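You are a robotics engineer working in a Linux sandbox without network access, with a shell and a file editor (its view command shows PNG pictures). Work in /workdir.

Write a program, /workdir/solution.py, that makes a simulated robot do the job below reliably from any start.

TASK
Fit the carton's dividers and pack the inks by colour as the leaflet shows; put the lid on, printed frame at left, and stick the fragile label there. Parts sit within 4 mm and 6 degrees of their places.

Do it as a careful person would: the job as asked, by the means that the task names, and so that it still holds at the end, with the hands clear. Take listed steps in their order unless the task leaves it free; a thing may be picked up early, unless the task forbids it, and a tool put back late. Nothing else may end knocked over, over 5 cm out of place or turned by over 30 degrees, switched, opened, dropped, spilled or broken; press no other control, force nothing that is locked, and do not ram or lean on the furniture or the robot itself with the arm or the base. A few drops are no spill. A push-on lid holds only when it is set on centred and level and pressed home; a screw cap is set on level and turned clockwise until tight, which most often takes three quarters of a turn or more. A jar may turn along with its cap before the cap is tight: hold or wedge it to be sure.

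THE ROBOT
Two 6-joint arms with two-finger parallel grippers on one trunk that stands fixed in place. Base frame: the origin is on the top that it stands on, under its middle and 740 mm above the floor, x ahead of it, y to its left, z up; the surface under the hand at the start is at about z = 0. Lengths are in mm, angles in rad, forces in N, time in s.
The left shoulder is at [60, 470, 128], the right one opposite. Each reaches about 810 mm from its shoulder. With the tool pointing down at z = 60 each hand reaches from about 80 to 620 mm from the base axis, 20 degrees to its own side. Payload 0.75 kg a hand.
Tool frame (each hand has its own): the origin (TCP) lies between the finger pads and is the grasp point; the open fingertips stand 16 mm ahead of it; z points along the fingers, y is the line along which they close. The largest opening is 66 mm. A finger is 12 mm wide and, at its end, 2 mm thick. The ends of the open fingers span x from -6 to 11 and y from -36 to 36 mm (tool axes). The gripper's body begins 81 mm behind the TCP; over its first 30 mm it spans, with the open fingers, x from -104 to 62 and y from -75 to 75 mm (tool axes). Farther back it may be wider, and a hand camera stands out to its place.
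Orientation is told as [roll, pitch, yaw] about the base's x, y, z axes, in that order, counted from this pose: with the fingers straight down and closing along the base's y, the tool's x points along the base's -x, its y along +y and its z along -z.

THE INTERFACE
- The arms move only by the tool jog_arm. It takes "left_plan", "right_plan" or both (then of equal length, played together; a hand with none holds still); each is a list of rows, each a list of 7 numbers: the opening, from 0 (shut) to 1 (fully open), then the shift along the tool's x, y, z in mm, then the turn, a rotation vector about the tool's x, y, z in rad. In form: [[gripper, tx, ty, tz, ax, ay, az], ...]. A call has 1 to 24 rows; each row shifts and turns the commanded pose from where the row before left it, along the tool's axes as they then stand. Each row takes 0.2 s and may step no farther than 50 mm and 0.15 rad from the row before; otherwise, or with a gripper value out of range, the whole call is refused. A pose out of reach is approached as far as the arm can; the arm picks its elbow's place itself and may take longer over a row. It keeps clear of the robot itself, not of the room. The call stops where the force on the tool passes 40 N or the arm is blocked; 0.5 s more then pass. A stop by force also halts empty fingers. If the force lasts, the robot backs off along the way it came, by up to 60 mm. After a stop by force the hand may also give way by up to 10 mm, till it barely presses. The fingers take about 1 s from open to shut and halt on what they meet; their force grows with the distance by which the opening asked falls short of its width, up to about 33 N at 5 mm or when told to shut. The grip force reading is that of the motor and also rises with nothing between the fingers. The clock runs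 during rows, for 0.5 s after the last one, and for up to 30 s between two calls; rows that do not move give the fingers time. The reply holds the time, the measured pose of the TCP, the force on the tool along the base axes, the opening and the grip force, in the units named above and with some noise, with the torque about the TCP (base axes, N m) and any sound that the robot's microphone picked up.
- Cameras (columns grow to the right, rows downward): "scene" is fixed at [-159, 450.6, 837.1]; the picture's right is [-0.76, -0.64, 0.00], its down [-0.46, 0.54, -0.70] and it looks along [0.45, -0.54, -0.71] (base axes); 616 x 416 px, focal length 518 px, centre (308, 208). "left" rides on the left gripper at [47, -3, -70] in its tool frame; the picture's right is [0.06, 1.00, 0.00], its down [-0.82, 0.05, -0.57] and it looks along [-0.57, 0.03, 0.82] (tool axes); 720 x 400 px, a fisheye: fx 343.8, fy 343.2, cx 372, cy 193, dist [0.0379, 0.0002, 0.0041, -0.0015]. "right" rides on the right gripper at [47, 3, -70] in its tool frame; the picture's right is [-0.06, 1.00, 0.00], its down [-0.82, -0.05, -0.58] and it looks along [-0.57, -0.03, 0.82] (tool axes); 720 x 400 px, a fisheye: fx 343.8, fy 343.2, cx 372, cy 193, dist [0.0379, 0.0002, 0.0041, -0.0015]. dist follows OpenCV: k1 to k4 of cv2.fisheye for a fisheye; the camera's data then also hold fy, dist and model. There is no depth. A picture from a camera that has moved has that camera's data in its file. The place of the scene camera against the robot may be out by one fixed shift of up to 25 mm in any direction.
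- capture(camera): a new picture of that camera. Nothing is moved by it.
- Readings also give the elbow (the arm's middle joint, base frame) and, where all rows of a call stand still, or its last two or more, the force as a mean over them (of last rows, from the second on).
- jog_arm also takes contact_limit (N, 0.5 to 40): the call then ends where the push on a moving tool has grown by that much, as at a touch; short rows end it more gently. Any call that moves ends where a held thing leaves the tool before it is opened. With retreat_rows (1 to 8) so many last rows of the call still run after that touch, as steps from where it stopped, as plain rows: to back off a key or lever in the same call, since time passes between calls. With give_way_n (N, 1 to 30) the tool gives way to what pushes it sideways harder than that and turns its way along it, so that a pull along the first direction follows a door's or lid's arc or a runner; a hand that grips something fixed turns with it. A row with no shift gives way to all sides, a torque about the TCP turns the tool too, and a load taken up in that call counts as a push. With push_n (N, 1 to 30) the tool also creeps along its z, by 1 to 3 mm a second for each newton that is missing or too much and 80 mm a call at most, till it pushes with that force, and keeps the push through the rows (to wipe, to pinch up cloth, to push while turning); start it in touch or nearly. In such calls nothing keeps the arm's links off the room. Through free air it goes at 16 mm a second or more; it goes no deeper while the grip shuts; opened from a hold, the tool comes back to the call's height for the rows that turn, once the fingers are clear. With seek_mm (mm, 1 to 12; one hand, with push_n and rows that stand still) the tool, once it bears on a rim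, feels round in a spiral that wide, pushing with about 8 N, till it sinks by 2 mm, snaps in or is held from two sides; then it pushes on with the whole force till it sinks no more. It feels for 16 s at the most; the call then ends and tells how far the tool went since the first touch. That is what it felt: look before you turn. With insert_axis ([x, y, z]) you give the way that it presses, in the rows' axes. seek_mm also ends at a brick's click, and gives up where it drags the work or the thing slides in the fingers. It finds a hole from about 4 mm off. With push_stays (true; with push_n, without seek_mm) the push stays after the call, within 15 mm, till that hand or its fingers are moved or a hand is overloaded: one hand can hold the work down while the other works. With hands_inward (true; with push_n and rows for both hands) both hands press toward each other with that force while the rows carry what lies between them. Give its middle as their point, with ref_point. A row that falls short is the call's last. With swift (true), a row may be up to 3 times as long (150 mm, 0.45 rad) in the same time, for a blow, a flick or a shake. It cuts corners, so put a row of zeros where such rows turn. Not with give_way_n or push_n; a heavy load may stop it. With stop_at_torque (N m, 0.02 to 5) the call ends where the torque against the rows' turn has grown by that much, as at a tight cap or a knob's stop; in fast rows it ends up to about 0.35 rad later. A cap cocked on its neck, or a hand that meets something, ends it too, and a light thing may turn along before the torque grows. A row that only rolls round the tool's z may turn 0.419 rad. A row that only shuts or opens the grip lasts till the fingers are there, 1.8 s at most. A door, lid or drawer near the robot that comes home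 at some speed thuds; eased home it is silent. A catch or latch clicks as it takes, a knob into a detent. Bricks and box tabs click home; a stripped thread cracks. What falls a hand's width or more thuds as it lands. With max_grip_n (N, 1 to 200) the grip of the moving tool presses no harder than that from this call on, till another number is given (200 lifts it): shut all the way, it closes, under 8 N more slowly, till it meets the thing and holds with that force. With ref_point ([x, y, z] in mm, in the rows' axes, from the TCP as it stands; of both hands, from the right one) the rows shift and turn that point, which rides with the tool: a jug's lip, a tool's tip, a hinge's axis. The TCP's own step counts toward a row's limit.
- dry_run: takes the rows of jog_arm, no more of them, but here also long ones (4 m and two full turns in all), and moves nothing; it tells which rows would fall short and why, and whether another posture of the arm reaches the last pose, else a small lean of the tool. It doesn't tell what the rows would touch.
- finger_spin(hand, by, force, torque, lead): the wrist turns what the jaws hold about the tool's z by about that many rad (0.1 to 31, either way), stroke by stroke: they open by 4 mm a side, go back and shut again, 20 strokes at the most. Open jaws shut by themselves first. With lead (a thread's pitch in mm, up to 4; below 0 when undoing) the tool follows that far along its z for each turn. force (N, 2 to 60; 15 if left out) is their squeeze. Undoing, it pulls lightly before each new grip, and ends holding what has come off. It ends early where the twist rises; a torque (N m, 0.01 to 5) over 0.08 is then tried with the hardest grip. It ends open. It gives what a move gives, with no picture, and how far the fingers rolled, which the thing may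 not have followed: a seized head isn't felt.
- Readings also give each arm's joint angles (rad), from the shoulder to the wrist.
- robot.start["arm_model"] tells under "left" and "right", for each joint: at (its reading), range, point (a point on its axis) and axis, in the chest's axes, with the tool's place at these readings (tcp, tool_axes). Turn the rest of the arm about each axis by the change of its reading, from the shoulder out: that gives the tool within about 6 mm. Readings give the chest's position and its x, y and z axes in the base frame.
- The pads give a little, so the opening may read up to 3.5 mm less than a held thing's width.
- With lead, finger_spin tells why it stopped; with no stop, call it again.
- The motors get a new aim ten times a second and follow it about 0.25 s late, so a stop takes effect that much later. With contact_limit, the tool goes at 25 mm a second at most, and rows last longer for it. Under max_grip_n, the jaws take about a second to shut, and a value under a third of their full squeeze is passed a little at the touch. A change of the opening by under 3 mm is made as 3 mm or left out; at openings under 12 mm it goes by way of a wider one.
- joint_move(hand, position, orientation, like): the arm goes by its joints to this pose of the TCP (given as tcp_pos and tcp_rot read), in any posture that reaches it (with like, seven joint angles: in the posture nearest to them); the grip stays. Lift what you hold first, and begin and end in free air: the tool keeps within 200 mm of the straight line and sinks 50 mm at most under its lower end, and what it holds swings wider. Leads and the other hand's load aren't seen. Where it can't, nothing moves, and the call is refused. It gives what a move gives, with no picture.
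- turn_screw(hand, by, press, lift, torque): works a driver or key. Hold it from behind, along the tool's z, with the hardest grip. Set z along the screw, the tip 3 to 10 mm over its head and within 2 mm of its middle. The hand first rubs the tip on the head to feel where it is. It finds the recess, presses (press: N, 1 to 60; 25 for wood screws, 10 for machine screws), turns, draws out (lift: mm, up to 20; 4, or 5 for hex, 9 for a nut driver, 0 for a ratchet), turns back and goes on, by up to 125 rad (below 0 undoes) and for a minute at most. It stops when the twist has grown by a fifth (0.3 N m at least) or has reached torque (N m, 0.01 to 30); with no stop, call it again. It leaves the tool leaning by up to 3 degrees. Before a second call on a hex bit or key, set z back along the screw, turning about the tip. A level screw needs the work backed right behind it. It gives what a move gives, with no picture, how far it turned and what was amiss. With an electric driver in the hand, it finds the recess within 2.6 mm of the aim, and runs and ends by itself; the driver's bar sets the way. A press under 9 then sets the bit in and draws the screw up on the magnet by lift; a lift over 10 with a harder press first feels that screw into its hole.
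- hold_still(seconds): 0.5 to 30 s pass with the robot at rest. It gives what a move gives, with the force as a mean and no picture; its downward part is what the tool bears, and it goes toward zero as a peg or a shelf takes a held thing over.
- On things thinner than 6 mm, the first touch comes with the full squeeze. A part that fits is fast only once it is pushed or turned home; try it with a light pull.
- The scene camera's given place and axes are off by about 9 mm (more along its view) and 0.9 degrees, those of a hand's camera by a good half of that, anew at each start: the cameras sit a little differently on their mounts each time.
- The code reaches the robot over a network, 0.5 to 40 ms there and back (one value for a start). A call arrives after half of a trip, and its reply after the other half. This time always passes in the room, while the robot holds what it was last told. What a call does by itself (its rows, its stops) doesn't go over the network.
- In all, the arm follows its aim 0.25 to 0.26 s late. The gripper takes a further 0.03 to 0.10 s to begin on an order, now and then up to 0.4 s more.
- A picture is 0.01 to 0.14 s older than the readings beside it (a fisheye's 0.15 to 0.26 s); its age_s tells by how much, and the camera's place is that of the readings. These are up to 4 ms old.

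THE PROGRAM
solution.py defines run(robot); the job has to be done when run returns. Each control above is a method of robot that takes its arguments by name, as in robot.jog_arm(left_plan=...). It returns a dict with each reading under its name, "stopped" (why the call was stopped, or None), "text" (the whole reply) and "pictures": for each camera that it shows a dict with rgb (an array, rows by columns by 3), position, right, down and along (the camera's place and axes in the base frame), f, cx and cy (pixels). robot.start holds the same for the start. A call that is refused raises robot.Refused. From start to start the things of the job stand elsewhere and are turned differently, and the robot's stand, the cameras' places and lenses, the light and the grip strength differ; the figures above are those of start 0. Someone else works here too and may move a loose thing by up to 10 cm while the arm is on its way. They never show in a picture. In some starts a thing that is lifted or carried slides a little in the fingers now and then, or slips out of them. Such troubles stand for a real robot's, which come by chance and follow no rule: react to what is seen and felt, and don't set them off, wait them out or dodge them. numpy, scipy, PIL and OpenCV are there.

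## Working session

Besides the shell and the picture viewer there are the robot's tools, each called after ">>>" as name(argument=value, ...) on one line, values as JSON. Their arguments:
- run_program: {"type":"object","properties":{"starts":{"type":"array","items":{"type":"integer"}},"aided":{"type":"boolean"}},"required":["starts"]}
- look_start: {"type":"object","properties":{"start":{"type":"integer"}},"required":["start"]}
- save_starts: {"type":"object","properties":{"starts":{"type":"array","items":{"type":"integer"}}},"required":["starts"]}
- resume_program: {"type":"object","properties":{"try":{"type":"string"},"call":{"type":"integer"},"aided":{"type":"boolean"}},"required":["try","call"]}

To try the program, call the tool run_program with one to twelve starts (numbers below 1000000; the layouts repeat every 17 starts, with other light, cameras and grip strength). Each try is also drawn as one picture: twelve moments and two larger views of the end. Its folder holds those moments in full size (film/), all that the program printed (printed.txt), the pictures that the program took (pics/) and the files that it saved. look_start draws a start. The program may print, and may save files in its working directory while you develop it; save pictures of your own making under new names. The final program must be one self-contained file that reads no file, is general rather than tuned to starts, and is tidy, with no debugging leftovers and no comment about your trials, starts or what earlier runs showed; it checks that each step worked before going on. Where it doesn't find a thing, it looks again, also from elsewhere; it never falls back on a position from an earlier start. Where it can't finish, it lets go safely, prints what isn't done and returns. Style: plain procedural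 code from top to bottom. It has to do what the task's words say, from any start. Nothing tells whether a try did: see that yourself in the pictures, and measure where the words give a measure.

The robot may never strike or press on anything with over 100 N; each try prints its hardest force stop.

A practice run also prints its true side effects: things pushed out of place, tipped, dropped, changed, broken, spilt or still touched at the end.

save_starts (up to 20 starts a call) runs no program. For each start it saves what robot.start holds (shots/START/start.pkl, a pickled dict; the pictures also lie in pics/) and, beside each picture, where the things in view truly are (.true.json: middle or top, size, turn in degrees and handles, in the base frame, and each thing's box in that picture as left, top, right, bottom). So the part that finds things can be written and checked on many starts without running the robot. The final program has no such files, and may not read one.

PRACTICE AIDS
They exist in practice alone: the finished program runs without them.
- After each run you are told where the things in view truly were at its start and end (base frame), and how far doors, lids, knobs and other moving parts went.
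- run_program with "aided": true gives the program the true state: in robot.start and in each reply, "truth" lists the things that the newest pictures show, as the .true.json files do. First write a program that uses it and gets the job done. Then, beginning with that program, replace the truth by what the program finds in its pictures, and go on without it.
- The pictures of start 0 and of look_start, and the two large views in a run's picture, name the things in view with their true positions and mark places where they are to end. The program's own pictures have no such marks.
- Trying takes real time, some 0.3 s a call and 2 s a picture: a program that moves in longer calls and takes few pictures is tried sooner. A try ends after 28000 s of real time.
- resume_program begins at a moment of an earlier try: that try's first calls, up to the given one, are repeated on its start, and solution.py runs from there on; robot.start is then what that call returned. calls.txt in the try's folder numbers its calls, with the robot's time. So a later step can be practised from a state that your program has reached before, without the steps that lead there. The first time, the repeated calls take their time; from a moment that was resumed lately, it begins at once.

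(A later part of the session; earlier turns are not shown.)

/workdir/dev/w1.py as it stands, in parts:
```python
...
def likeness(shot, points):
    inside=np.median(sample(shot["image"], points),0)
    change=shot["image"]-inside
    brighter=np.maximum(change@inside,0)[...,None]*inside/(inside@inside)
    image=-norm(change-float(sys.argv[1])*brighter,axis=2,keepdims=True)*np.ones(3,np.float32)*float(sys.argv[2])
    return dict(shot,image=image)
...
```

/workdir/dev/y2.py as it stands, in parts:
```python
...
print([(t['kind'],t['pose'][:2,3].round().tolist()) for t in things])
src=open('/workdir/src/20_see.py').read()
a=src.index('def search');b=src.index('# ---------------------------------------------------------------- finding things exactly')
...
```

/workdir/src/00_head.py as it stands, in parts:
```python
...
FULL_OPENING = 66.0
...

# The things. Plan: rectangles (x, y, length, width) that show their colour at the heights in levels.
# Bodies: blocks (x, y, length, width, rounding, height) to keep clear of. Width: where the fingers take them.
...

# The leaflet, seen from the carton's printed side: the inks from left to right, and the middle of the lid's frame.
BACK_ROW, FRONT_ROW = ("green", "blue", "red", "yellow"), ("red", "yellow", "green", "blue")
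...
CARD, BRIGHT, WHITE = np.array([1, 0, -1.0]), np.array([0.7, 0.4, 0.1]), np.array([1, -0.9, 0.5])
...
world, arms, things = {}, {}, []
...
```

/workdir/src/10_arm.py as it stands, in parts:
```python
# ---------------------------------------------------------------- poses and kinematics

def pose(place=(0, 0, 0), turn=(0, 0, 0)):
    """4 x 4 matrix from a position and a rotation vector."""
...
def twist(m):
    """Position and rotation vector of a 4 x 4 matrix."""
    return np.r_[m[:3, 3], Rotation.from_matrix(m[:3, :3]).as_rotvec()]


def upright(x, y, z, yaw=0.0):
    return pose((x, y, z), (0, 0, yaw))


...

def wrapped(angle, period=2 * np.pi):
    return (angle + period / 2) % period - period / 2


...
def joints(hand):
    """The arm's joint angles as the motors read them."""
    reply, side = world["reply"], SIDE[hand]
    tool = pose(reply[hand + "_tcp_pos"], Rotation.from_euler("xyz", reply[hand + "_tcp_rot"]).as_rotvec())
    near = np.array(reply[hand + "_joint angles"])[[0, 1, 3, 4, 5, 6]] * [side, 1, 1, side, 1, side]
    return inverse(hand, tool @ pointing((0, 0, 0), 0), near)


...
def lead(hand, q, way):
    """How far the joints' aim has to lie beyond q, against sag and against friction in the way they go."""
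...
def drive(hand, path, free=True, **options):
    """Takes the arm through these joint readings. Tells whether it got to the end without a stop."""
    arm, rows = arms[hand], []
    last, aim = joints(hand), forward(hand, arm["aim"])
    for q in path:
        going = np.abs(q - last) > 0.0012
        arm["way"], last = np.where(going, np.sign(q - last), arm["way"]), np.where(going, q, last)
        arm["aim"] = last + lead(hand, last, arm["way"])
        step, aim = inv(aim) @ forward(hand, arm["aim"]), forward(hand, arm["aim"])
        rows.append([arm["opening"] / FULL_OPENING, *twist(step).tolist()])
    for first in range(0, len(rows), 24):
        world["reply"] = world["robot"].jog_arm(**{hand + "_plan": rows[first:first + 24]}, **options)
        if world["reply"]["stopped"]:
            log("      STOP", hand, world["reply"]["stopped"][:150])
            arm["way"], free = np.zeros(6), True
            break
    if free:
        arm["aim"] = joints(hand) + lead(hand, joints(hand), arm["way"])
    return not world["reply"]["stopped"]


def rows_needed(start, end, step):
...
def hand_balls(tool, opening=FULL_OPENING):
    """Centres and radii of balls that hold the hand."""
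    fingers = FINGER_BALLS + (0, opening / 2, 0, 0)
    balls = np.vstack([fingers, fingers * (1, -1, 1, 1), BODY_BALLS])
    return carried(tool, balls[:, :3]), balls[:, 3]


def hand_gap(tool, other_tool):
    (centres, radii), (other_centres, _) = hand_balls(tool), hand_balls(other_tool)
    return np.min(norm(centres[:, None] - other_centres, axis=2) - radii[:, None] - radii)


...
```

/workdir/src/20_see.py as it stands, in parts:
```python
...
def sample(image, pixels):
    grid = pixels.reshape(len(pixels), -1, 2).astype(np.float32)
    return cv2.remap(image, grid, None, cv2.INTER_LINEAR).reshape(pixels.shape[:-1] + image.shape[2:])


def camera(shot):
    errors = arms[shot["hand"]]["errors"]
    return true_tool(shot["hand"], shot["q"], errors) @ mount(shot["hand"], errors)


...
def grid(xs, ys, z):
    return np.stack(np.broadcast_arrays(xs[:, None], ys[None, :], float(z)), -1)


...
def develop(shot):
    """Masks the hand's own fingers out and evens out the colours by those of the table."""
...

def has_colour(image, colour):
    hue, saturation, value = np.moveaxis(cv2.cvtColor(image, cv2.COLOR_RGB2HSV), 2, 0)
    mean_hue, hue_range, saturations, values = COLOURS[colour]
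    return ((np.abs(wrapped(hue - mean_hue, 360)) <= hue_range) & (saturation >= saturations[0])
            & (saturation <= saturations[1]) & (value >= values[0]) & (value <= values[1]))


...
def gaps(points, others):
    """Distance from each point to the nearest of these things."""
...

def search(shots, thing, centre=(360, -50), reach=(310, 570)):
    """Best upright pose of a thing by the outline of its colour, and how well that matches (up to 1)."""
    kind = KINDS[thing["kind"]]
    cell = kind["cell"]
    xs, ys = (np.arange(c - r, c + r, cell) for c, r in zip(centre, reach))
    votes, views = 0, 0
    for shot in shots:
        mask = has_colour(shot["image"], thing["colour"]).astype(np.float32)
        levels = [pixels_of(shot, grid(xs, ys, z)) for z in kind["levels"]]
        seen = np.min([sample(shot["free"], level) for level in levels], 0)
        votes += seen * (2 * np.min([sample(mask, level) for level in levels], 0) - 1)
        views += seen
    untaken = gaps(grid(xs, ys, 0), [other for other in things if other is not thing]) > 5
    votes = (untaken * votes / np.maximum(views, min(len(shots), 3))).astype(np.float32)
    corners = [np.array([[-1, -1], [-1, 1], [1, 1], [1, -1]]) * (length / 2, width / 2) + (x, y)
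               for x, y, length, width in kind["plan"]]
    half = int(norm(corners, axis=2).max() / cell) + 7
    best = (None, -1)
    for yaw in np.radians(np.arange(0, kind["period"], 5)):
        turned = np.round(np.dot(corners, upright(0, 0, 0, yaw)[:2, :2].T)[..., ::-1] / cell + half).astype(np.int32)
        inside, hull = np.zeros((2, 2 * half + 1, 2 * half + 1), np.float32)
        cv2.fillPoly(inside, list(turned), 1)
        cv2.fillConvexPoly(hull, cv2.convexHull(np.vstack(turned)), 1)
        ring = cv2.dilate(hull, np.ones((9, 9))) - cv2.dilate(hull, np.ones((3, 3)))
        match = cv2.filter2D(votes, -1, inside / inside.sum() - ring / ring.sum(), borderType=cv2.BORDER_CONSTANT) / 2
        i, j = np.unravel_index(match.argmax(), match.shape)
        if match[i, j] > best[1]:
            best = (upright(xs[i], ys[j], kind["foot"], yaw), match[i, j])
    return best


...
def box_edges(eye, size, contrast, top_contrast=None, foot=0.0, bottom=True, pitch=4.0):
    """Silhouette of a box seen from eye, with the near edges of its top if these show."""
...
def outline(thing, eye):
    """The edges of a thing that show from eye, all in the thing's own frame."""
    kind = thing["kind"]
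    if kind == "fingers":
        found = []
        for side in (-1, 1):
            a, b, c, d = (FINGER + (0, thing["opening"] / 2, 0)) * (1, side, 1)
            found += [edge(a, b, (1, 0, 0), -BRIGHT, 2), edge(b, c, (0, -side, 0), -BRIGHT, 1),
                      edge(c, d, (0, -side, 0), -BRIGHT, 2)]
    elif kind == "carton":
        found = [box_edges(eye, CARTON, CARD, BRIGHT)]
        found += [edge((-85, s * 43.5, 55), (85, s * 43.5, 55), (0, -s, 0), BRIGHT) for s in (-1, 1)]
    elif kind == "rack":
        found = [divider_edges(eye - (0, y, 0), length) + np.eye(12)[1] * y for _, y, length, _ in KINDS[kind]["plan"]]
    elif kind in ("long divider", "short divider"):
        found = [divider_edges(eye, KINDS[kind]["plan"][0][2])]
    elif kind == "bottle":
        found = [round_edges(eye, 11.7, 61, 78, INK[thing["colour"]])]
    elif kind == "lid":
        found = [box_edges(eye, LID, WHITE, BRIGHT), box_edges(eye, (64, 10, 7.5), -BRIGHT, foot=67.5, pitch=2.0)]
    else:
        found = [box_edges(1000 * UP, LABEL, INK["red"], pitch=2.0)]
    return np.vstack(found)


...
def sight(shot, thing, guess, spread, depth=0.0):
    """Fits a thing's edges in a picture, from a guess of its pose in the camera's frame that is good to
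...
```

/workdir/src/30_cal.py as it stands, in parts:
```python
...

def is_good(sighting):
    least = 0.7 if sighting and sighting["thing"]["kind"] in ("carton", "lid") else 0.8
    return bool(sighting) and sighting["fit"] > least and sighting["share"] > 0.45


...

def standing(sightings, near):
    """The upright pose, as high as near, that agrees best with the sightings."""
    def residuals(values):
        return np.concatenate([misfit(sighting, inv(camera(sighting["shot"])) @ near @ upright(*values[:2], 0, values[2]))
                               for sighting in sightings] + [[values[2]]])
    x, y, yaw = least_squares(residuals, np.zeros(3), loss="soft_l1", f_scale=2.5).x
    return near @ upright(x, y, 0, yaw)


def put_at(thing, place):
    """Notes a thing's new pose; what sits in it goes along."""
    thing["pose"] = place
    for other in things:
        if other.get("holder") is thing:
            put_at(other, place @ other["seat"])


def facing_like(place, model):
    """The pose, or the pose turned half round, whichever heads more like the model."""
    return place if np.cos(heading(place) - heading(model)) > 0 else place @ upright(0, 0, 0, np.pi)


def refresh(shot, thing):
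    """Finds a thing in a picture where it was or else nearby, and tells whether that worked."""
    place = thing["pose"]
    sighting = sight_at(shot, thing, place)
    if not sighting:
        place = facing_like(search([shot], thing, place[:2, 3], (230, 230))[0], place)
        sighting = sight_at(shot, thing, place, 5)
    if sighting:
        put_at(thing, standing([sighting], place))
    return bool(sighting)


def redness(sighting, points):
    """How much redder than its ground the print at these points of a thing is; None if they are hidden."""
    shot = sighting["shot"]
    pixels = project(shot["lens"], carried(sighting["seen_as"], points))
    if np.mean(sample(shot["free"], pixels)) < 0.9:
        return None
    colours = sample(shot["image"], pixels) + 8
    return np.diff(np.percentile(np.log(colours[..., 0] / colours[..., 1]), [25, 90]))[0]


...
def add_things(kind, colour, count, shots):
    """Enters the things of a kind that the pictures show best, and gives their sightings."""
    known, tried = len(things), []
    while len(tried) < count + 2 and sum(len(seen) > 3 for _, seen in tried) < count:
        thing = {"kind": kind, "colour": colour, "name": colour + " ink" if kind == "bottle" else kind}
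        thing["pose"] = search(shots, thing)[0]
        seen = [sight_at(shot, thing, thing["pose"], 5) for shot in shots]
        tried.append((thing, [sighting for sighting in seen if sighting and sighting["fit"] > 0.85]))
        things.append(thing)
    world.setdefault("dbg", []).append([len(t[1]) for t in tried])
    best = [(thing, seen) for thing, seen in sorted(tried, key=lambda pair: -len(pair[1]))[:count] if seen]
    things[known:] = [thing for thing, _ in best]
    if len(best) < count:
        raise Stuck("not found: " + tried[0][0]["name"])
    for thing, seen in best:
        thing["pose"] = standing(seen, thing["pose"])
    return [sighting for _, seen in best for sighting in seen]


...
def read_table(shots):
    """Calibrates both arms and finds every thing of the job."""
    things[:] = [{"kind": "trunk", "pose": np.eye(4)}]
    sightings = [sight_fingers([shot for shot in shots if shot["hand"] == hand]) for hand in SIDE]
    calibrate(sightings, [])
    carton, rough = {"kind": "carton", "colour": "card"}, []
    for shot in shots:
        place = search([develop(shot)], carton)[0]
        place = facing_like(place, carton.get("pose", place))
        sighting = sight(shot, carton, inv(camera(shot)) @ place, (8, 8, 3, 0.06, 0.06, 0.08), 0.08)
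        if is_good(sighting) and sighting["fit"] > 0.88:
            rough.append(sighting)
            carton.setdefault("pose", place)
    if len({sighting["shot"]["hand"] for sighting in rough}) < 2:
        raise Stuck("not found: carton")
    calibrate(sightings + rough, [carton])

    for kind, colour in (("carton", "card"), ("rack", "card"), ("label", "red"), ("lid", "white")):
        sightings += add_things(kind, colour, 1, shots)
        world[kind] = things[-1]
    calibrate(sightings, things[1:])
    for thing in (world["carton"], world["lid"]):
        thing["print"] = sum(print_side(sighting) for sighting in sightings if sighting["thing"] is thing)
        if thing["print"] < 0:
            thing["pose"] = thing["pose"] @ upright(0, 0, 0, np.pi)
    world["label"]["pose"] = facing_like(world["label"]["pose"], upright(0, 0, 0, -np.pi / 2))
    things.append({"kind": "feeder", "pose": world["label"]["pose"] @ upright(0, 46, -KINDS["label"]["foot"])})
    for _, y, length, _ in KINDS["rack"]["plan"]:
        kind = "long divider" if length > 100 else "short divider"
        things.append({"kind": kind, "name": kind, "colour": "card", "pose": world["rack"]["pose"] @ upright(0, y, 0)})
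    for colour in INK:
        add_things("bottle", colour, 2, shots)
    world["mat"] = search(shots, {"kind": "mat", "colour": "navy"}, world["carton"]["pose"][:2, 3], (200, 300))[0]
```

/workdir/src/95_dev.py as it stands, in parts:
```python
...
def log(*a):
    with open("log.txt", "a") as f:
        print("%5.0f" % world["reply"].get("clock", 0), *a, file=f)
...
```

View /workdir/view/a.png

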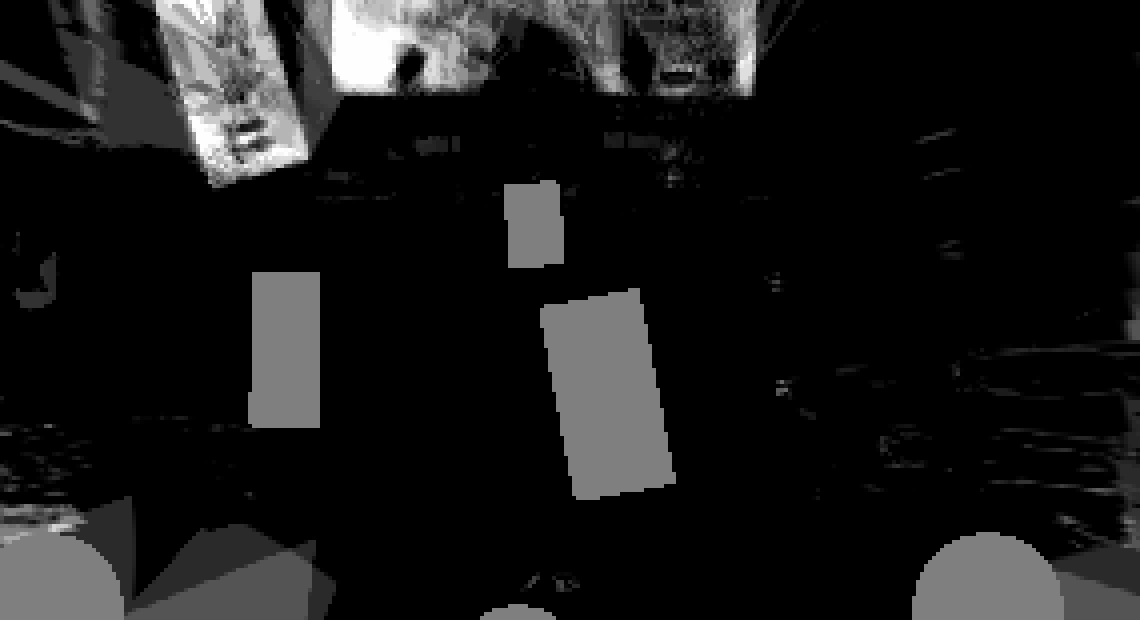

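```bash
cd /workdir; df -h . | tail -1; cp -r src src_old1; python3 - <<'E'
import re
def sub(f,a,b):
    s=open(f).read(); assert s.count(a)==1,(f,a,s.count(a)); open(f,'w').write(s.replace(a,b))
h='src/00_head.py'
s=open(h).read()
a=s.index('# The things.');b=s.index('# The leaflet, seen')
s=s[:a]+'''# The things. Plan: rectangles (x, y, length, width) that show their colour at the heights in levels. Bodies: blocks
# (x, y, length, width, rounding, height) to keep clear of. Width: where the fingers take it. Rise: the first, straight
# lift. Carry: the hand's height on the way. Way in: shifts along it, heights and tilts that lead into its seat.
CARTON, LID, LABEL = (189, 93, 55), (198, 102, 50), (46, 74, 0.3)
PITCH, FLOOR, LID_SEAT = 45.0, 3.0, 34.0
FAR_EDGE = 560.0
KINDS = {
    "carton": dict(plan=[(0, 0, 189, 93)], levels=(2, 53), cell=4, period=180, foot=3, view=250, width=3, squeeze=12,
                   rise=10, carry=142, way_in=[(0, 12, 0)],
                   bodies=[(0, 0, 189, 93, 0, 3), (-93, 0, 3, 93, 0, 55), (93, 0, 3, 93, 0, 55),
                           (0, -45, 189, 3, 0, 55), (0, 45, 189, 3, 0, 55)]),
    "long divider": dict(plan=[(0, 0, 181, 3)], levels=(19, 39), cell=3, period=180, foot=6, view=200, width=3,
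                         squeeze=25, rise=20, carry=145, bodies=[(0, 0, 181, 3, 0, 46)],
                         way_in=[(0, 84, 0.2), (0, 78, 0.2), (0, 46, 0.2), (-2.5, 47, 0.07), (-2.5, 40, 0)]),
    "short divider": dict(plan=[(0, 0, 85, 3)], levels=(19, 39), cell=3, period=180, foot=6, view=170, width=3,
                          squeeze=25, rise=20, carry=145, bodies=[(0, 0, 85, 3, 0, 46)],
                          way_in=[(2.5, 78, 0.2), (2.5, 67, 0.2), (2.5, 53, 0.2), (-2.5, 50, 0.15), (-2.5, 44, 0)]),
    "bottle": dict(plan=[(0, 0, 16, 16)], levels=(63, 75), cell=2.5, period=1, foot=0, view=160, width=23.5, squeeze=25,
                   rise=10, carry=172, way_in=[(0, 68, 0), (0, 57, 0)], bodies=[(0, 0, 0, 0, 19, 54), (0, 0, 0, 0, 12, 78)]),
    "lid": dict(plan=[(0, 0, 198, 102)], levels=(3, 48), cell=4, period=180, foot=0, view=250, width=10, squeeze=33,
                rise=10, carry=174, way_in=[(0, 62, 0), (0, 27, 0)], bodies=[(0, 0, 198, 102, 0, 50), (0, 0, 64, 10, 0, 75)]),
    "label": dict(plan=[(0, 0, 46, 74)], levels=(0,), cell=2, period=180, foot=75.3, view=160, width=0.3, squeeze=25,
                  rise=45, carry=190, way_in=[(0, 35, 0)], bodies=[(0, 0, 46, 74, 0, 1)]),
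    "rack": dict(plan=[(0, 0, 181, 3), (0, -38, 85, 3), (0, -76, 85, 3), (0, -114, 85, 3)], levels=(9, 39), cell=4,
                 period=360, foot=6, bodies=[(0, -57, 60, 145, 0, 15)]),
    "mat": dict(plan=[(0, 0, 245, 150)], levels=(3,), cell=4, period=180, foot=0, bodies=[(0, 0, 245, 150, 0, 3)]),
    "feeder": dict(bodies=[(0, 0, 120, 118, 0, 75)]),
    "trunk": dict(bodies=[(0, 0, 0, 0, 58, 70), (0, 0, 0, 0, 40, 900), (60, 470, 0, 0, 70, 170),
                          (60, -470, 0, 0, 70, 170)]),
}
# Where a thing is aimed when it has come down on a rim: a little off its seat, to one side after another.
SIDESTEPS = [(0, 0), (0, 0), (1.2, 1.2), (-1.2, -1.2), (1.2, -1.2), (-1.2, 1.2), (0, 0)]

'''+s[b:]
s=s.replace('''

# ---------------------------------------------------------------- poses''','XX') if False else s
s=s.rstrip('\n')+'''


class Slipped(Exception):
    """A hand has lost what it held."""
'''
open(h,'w').write(s)

f='src/10_arm.py'
sub(f,'''    if free:
        arm["aim"] = joints(hand) + lead(hand, joints(hand), arm["way"])
''','''    if free:
        arm["aim"] = joints(hand) + lead(hand, joints(hand), arm["way"])
    if arm["holds"] and world["reply"][hand + "_opening"] < 0.4 * arm["holds"]["width"] - 0.3:
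        raise Slipped(hand)
''')
sub(f,'''def hand_gap(tool, other_tool):
    (centres, radii), (other_centres, _) = hand_balls(tool), hand_balls(other_tool)''','''def hand_gap(tool, other_tool, opening=FULL_OPENING):
    (centres, radii), (other_centres, _) = hand_balls(tool, opening), hand_balls(other_tool, opening)''')
sub(f,'''def wrapped(''','''def distance(a, b):
    """How far two poses lie apart, a turn counting by what it moves 60 mm from its axis."""
    return norm(twist(inv(a) @ b) * (1, 1, 1, 60, 60, 60))


def wrapped(''')

f='src/20_see.py'
sub(f,'centre=(360, -50), reach=(310, 570)','centre=(390, -50), reach=(340, 590)')
sub(f,'''    cell = kind["cell"]
''','''    cell, foot = kind["cell"], thing["pose"][2, 3] if "pose" in thing else kind["foot"]
''')
sub(f,'grid(xs, ys, z)) for z in kind["levels"]]','grid(xs, ys, foot + z)) for z in kind["levels"]]')
sub(f,'''    untaken = gaps(grid(xs, ys, 0), [other for other in things if other is not thing]) > 5
    votes = (untaken * votes / np.maximum(views, min(len(shots), 3))).astype(np.float32)
''','''    untaken = gaps(grid(xs, ys, foot + kind["levels"][0]), apart_from(thing)) > 5
    votes = np.where(untaken, votes / np.maximum(views, min(len(shots), 3)), -1).astype(np.float32)
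''')
sub(f,'upright(xs[i], ys[j], kind["foot"], yaw)','upright(xs[i], ys[j], foot, yaw)')
sub(f,'''def search(''','''def apart_from(thing):
    """All things but this one and those that go with it."""
    return [other for other in things if other is not thing and other.get("holder") is not thing]


def search(''')
sub(f,'''    elif kind in ("long divider", "short divider"):
''','''    elif "gripped at" in thing:
        edges = box_edges(eye, (*KINDS[kind]["plan"][0][2:], 46), BRIGHT, pitch=3.0)
        found = [edges[(np.abs(edges[:, 0] - thing["gripped at"]) > 14) | (edges[:, 2] < 20)]]
    elif "divider" in kind:
''')
sub(f,'''def has_colour(''','''def likeness(shot, pixels):
    """The picture redrawn, bright where it has the colour of these pixels or a lighter shade of it."""
    colour = np.median(sample(shot["image"], pixels), 0) + 1
    change = shot["image"] - colour
    change -= np.maximum(change @ colour, 0)[..., None] * colour / (colour @ colour)
    return dict(shot, image=-norm(change, axis=2, keepdims=True) * np.ones(3, np.float32))


def has_colour(''')

f='src/30_cal.py'
s=open(f).read()
a=s.index('def is_good');b=s.index('def standing')
s=s[:a]+'''def quality(sighting):
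    """The share of a sighting's edge points that fit, marked down if little of the thing shows."""
    return sighting["fit"] * min(1, sighting["share"] / 0.45) if sighting else 0


def sight_at(shot, thing, place, doubt=3.0):
    """A sighting of a thing that stands upright near that place, or None."""
    return sight(shot, thing, inv(camera(shot)) @ place, (doubt, doubt, 1.5, 0.01, 0.01, doubt / 100), 0.005)


'''+s[b:]
a=s.index('def refresh');b=s.index('def redness')
s=s[:a]+'''def refresh(shot, thing, least):
    """Finds a thing in a picture where it was or else nearby, with at least that quality. Tells whether that worked."""
    places = [thing["pose"]]
    seen = [sight_at(shot, thing, places[0])]
    if quality(seen[0]) < 0.85:
        places.append(facing_like(search([shot], thing, places[0][:2, 3], (230, 230))[0], places[0]))
        seen.append(sight_at(shot, thing, places[1], 5))
    best = -1 if quality(seen[-1]) > quality(seen[0]) + 0.08 else 0
    log("      refresh", thing["name"], ["%.2f" % quality(g) for g in seen], "moved %.1f" % (distance(standing([seen[best]], places[best]), places[0]) if seen[best] else -1))
    if quality(seen[best]) > least:
        put_at(thing, standing([seen[best]], places[best]))
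    return quality(seen[best]) > least


'''+s[b:]
s=s.replace('if sighting and sighting["fit"] > 0.85]))','if quality(sighting) > 0.85]))').replace('if is_good(sighting) and sighting["fit"] > 0.88:','if quality(sighting) > 0.88:')
s=s.replace('''        place = search([develop(shot)], carton)[0]''','''        place = search([develop(shot)], carton)[0]''')
s=s.replace('''    things.append({"kind": "feeder", "pose": world["label"]["pose"] @ upright(0, 46, -KINDS["label"]["foot"])})
''','''    world["feeder"] = {"kind": "feeder", "holder": world["label"], "seat": upright(0, 46, -KINDS["label"]["foot"])}
    things.append(world["feeder"])
    put_at(world["label"], world["label"]["pose"])
''')
s=s.replace('''    world["mat"] = search(shots, {"kind": "mat", "colour": "navy"}, world["carton"]["pose"][:2, 3], (200, 300))[0]
''','''    world["mat"] = {"kind": "mat", "colour": "navy"}
    world["mat"]["pose"] = search(shots, world["mat"], world["carton"]["pose"][:2, 3], (200, 300))[0]
''')
open(f,'w').write(s)
E
grep -n "mat" src/30_cal.py | tail -3
```

```text
/dev/vda        252G  2.6G   79G   4% /
184:    world["mat"] = {"kind": "mat", "colour": "navy"}
185:    world["mat"]["pose"] = search(shots, world["mat"], world["carton"]["pose"][:2, 3], (200, 300))[0]
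```

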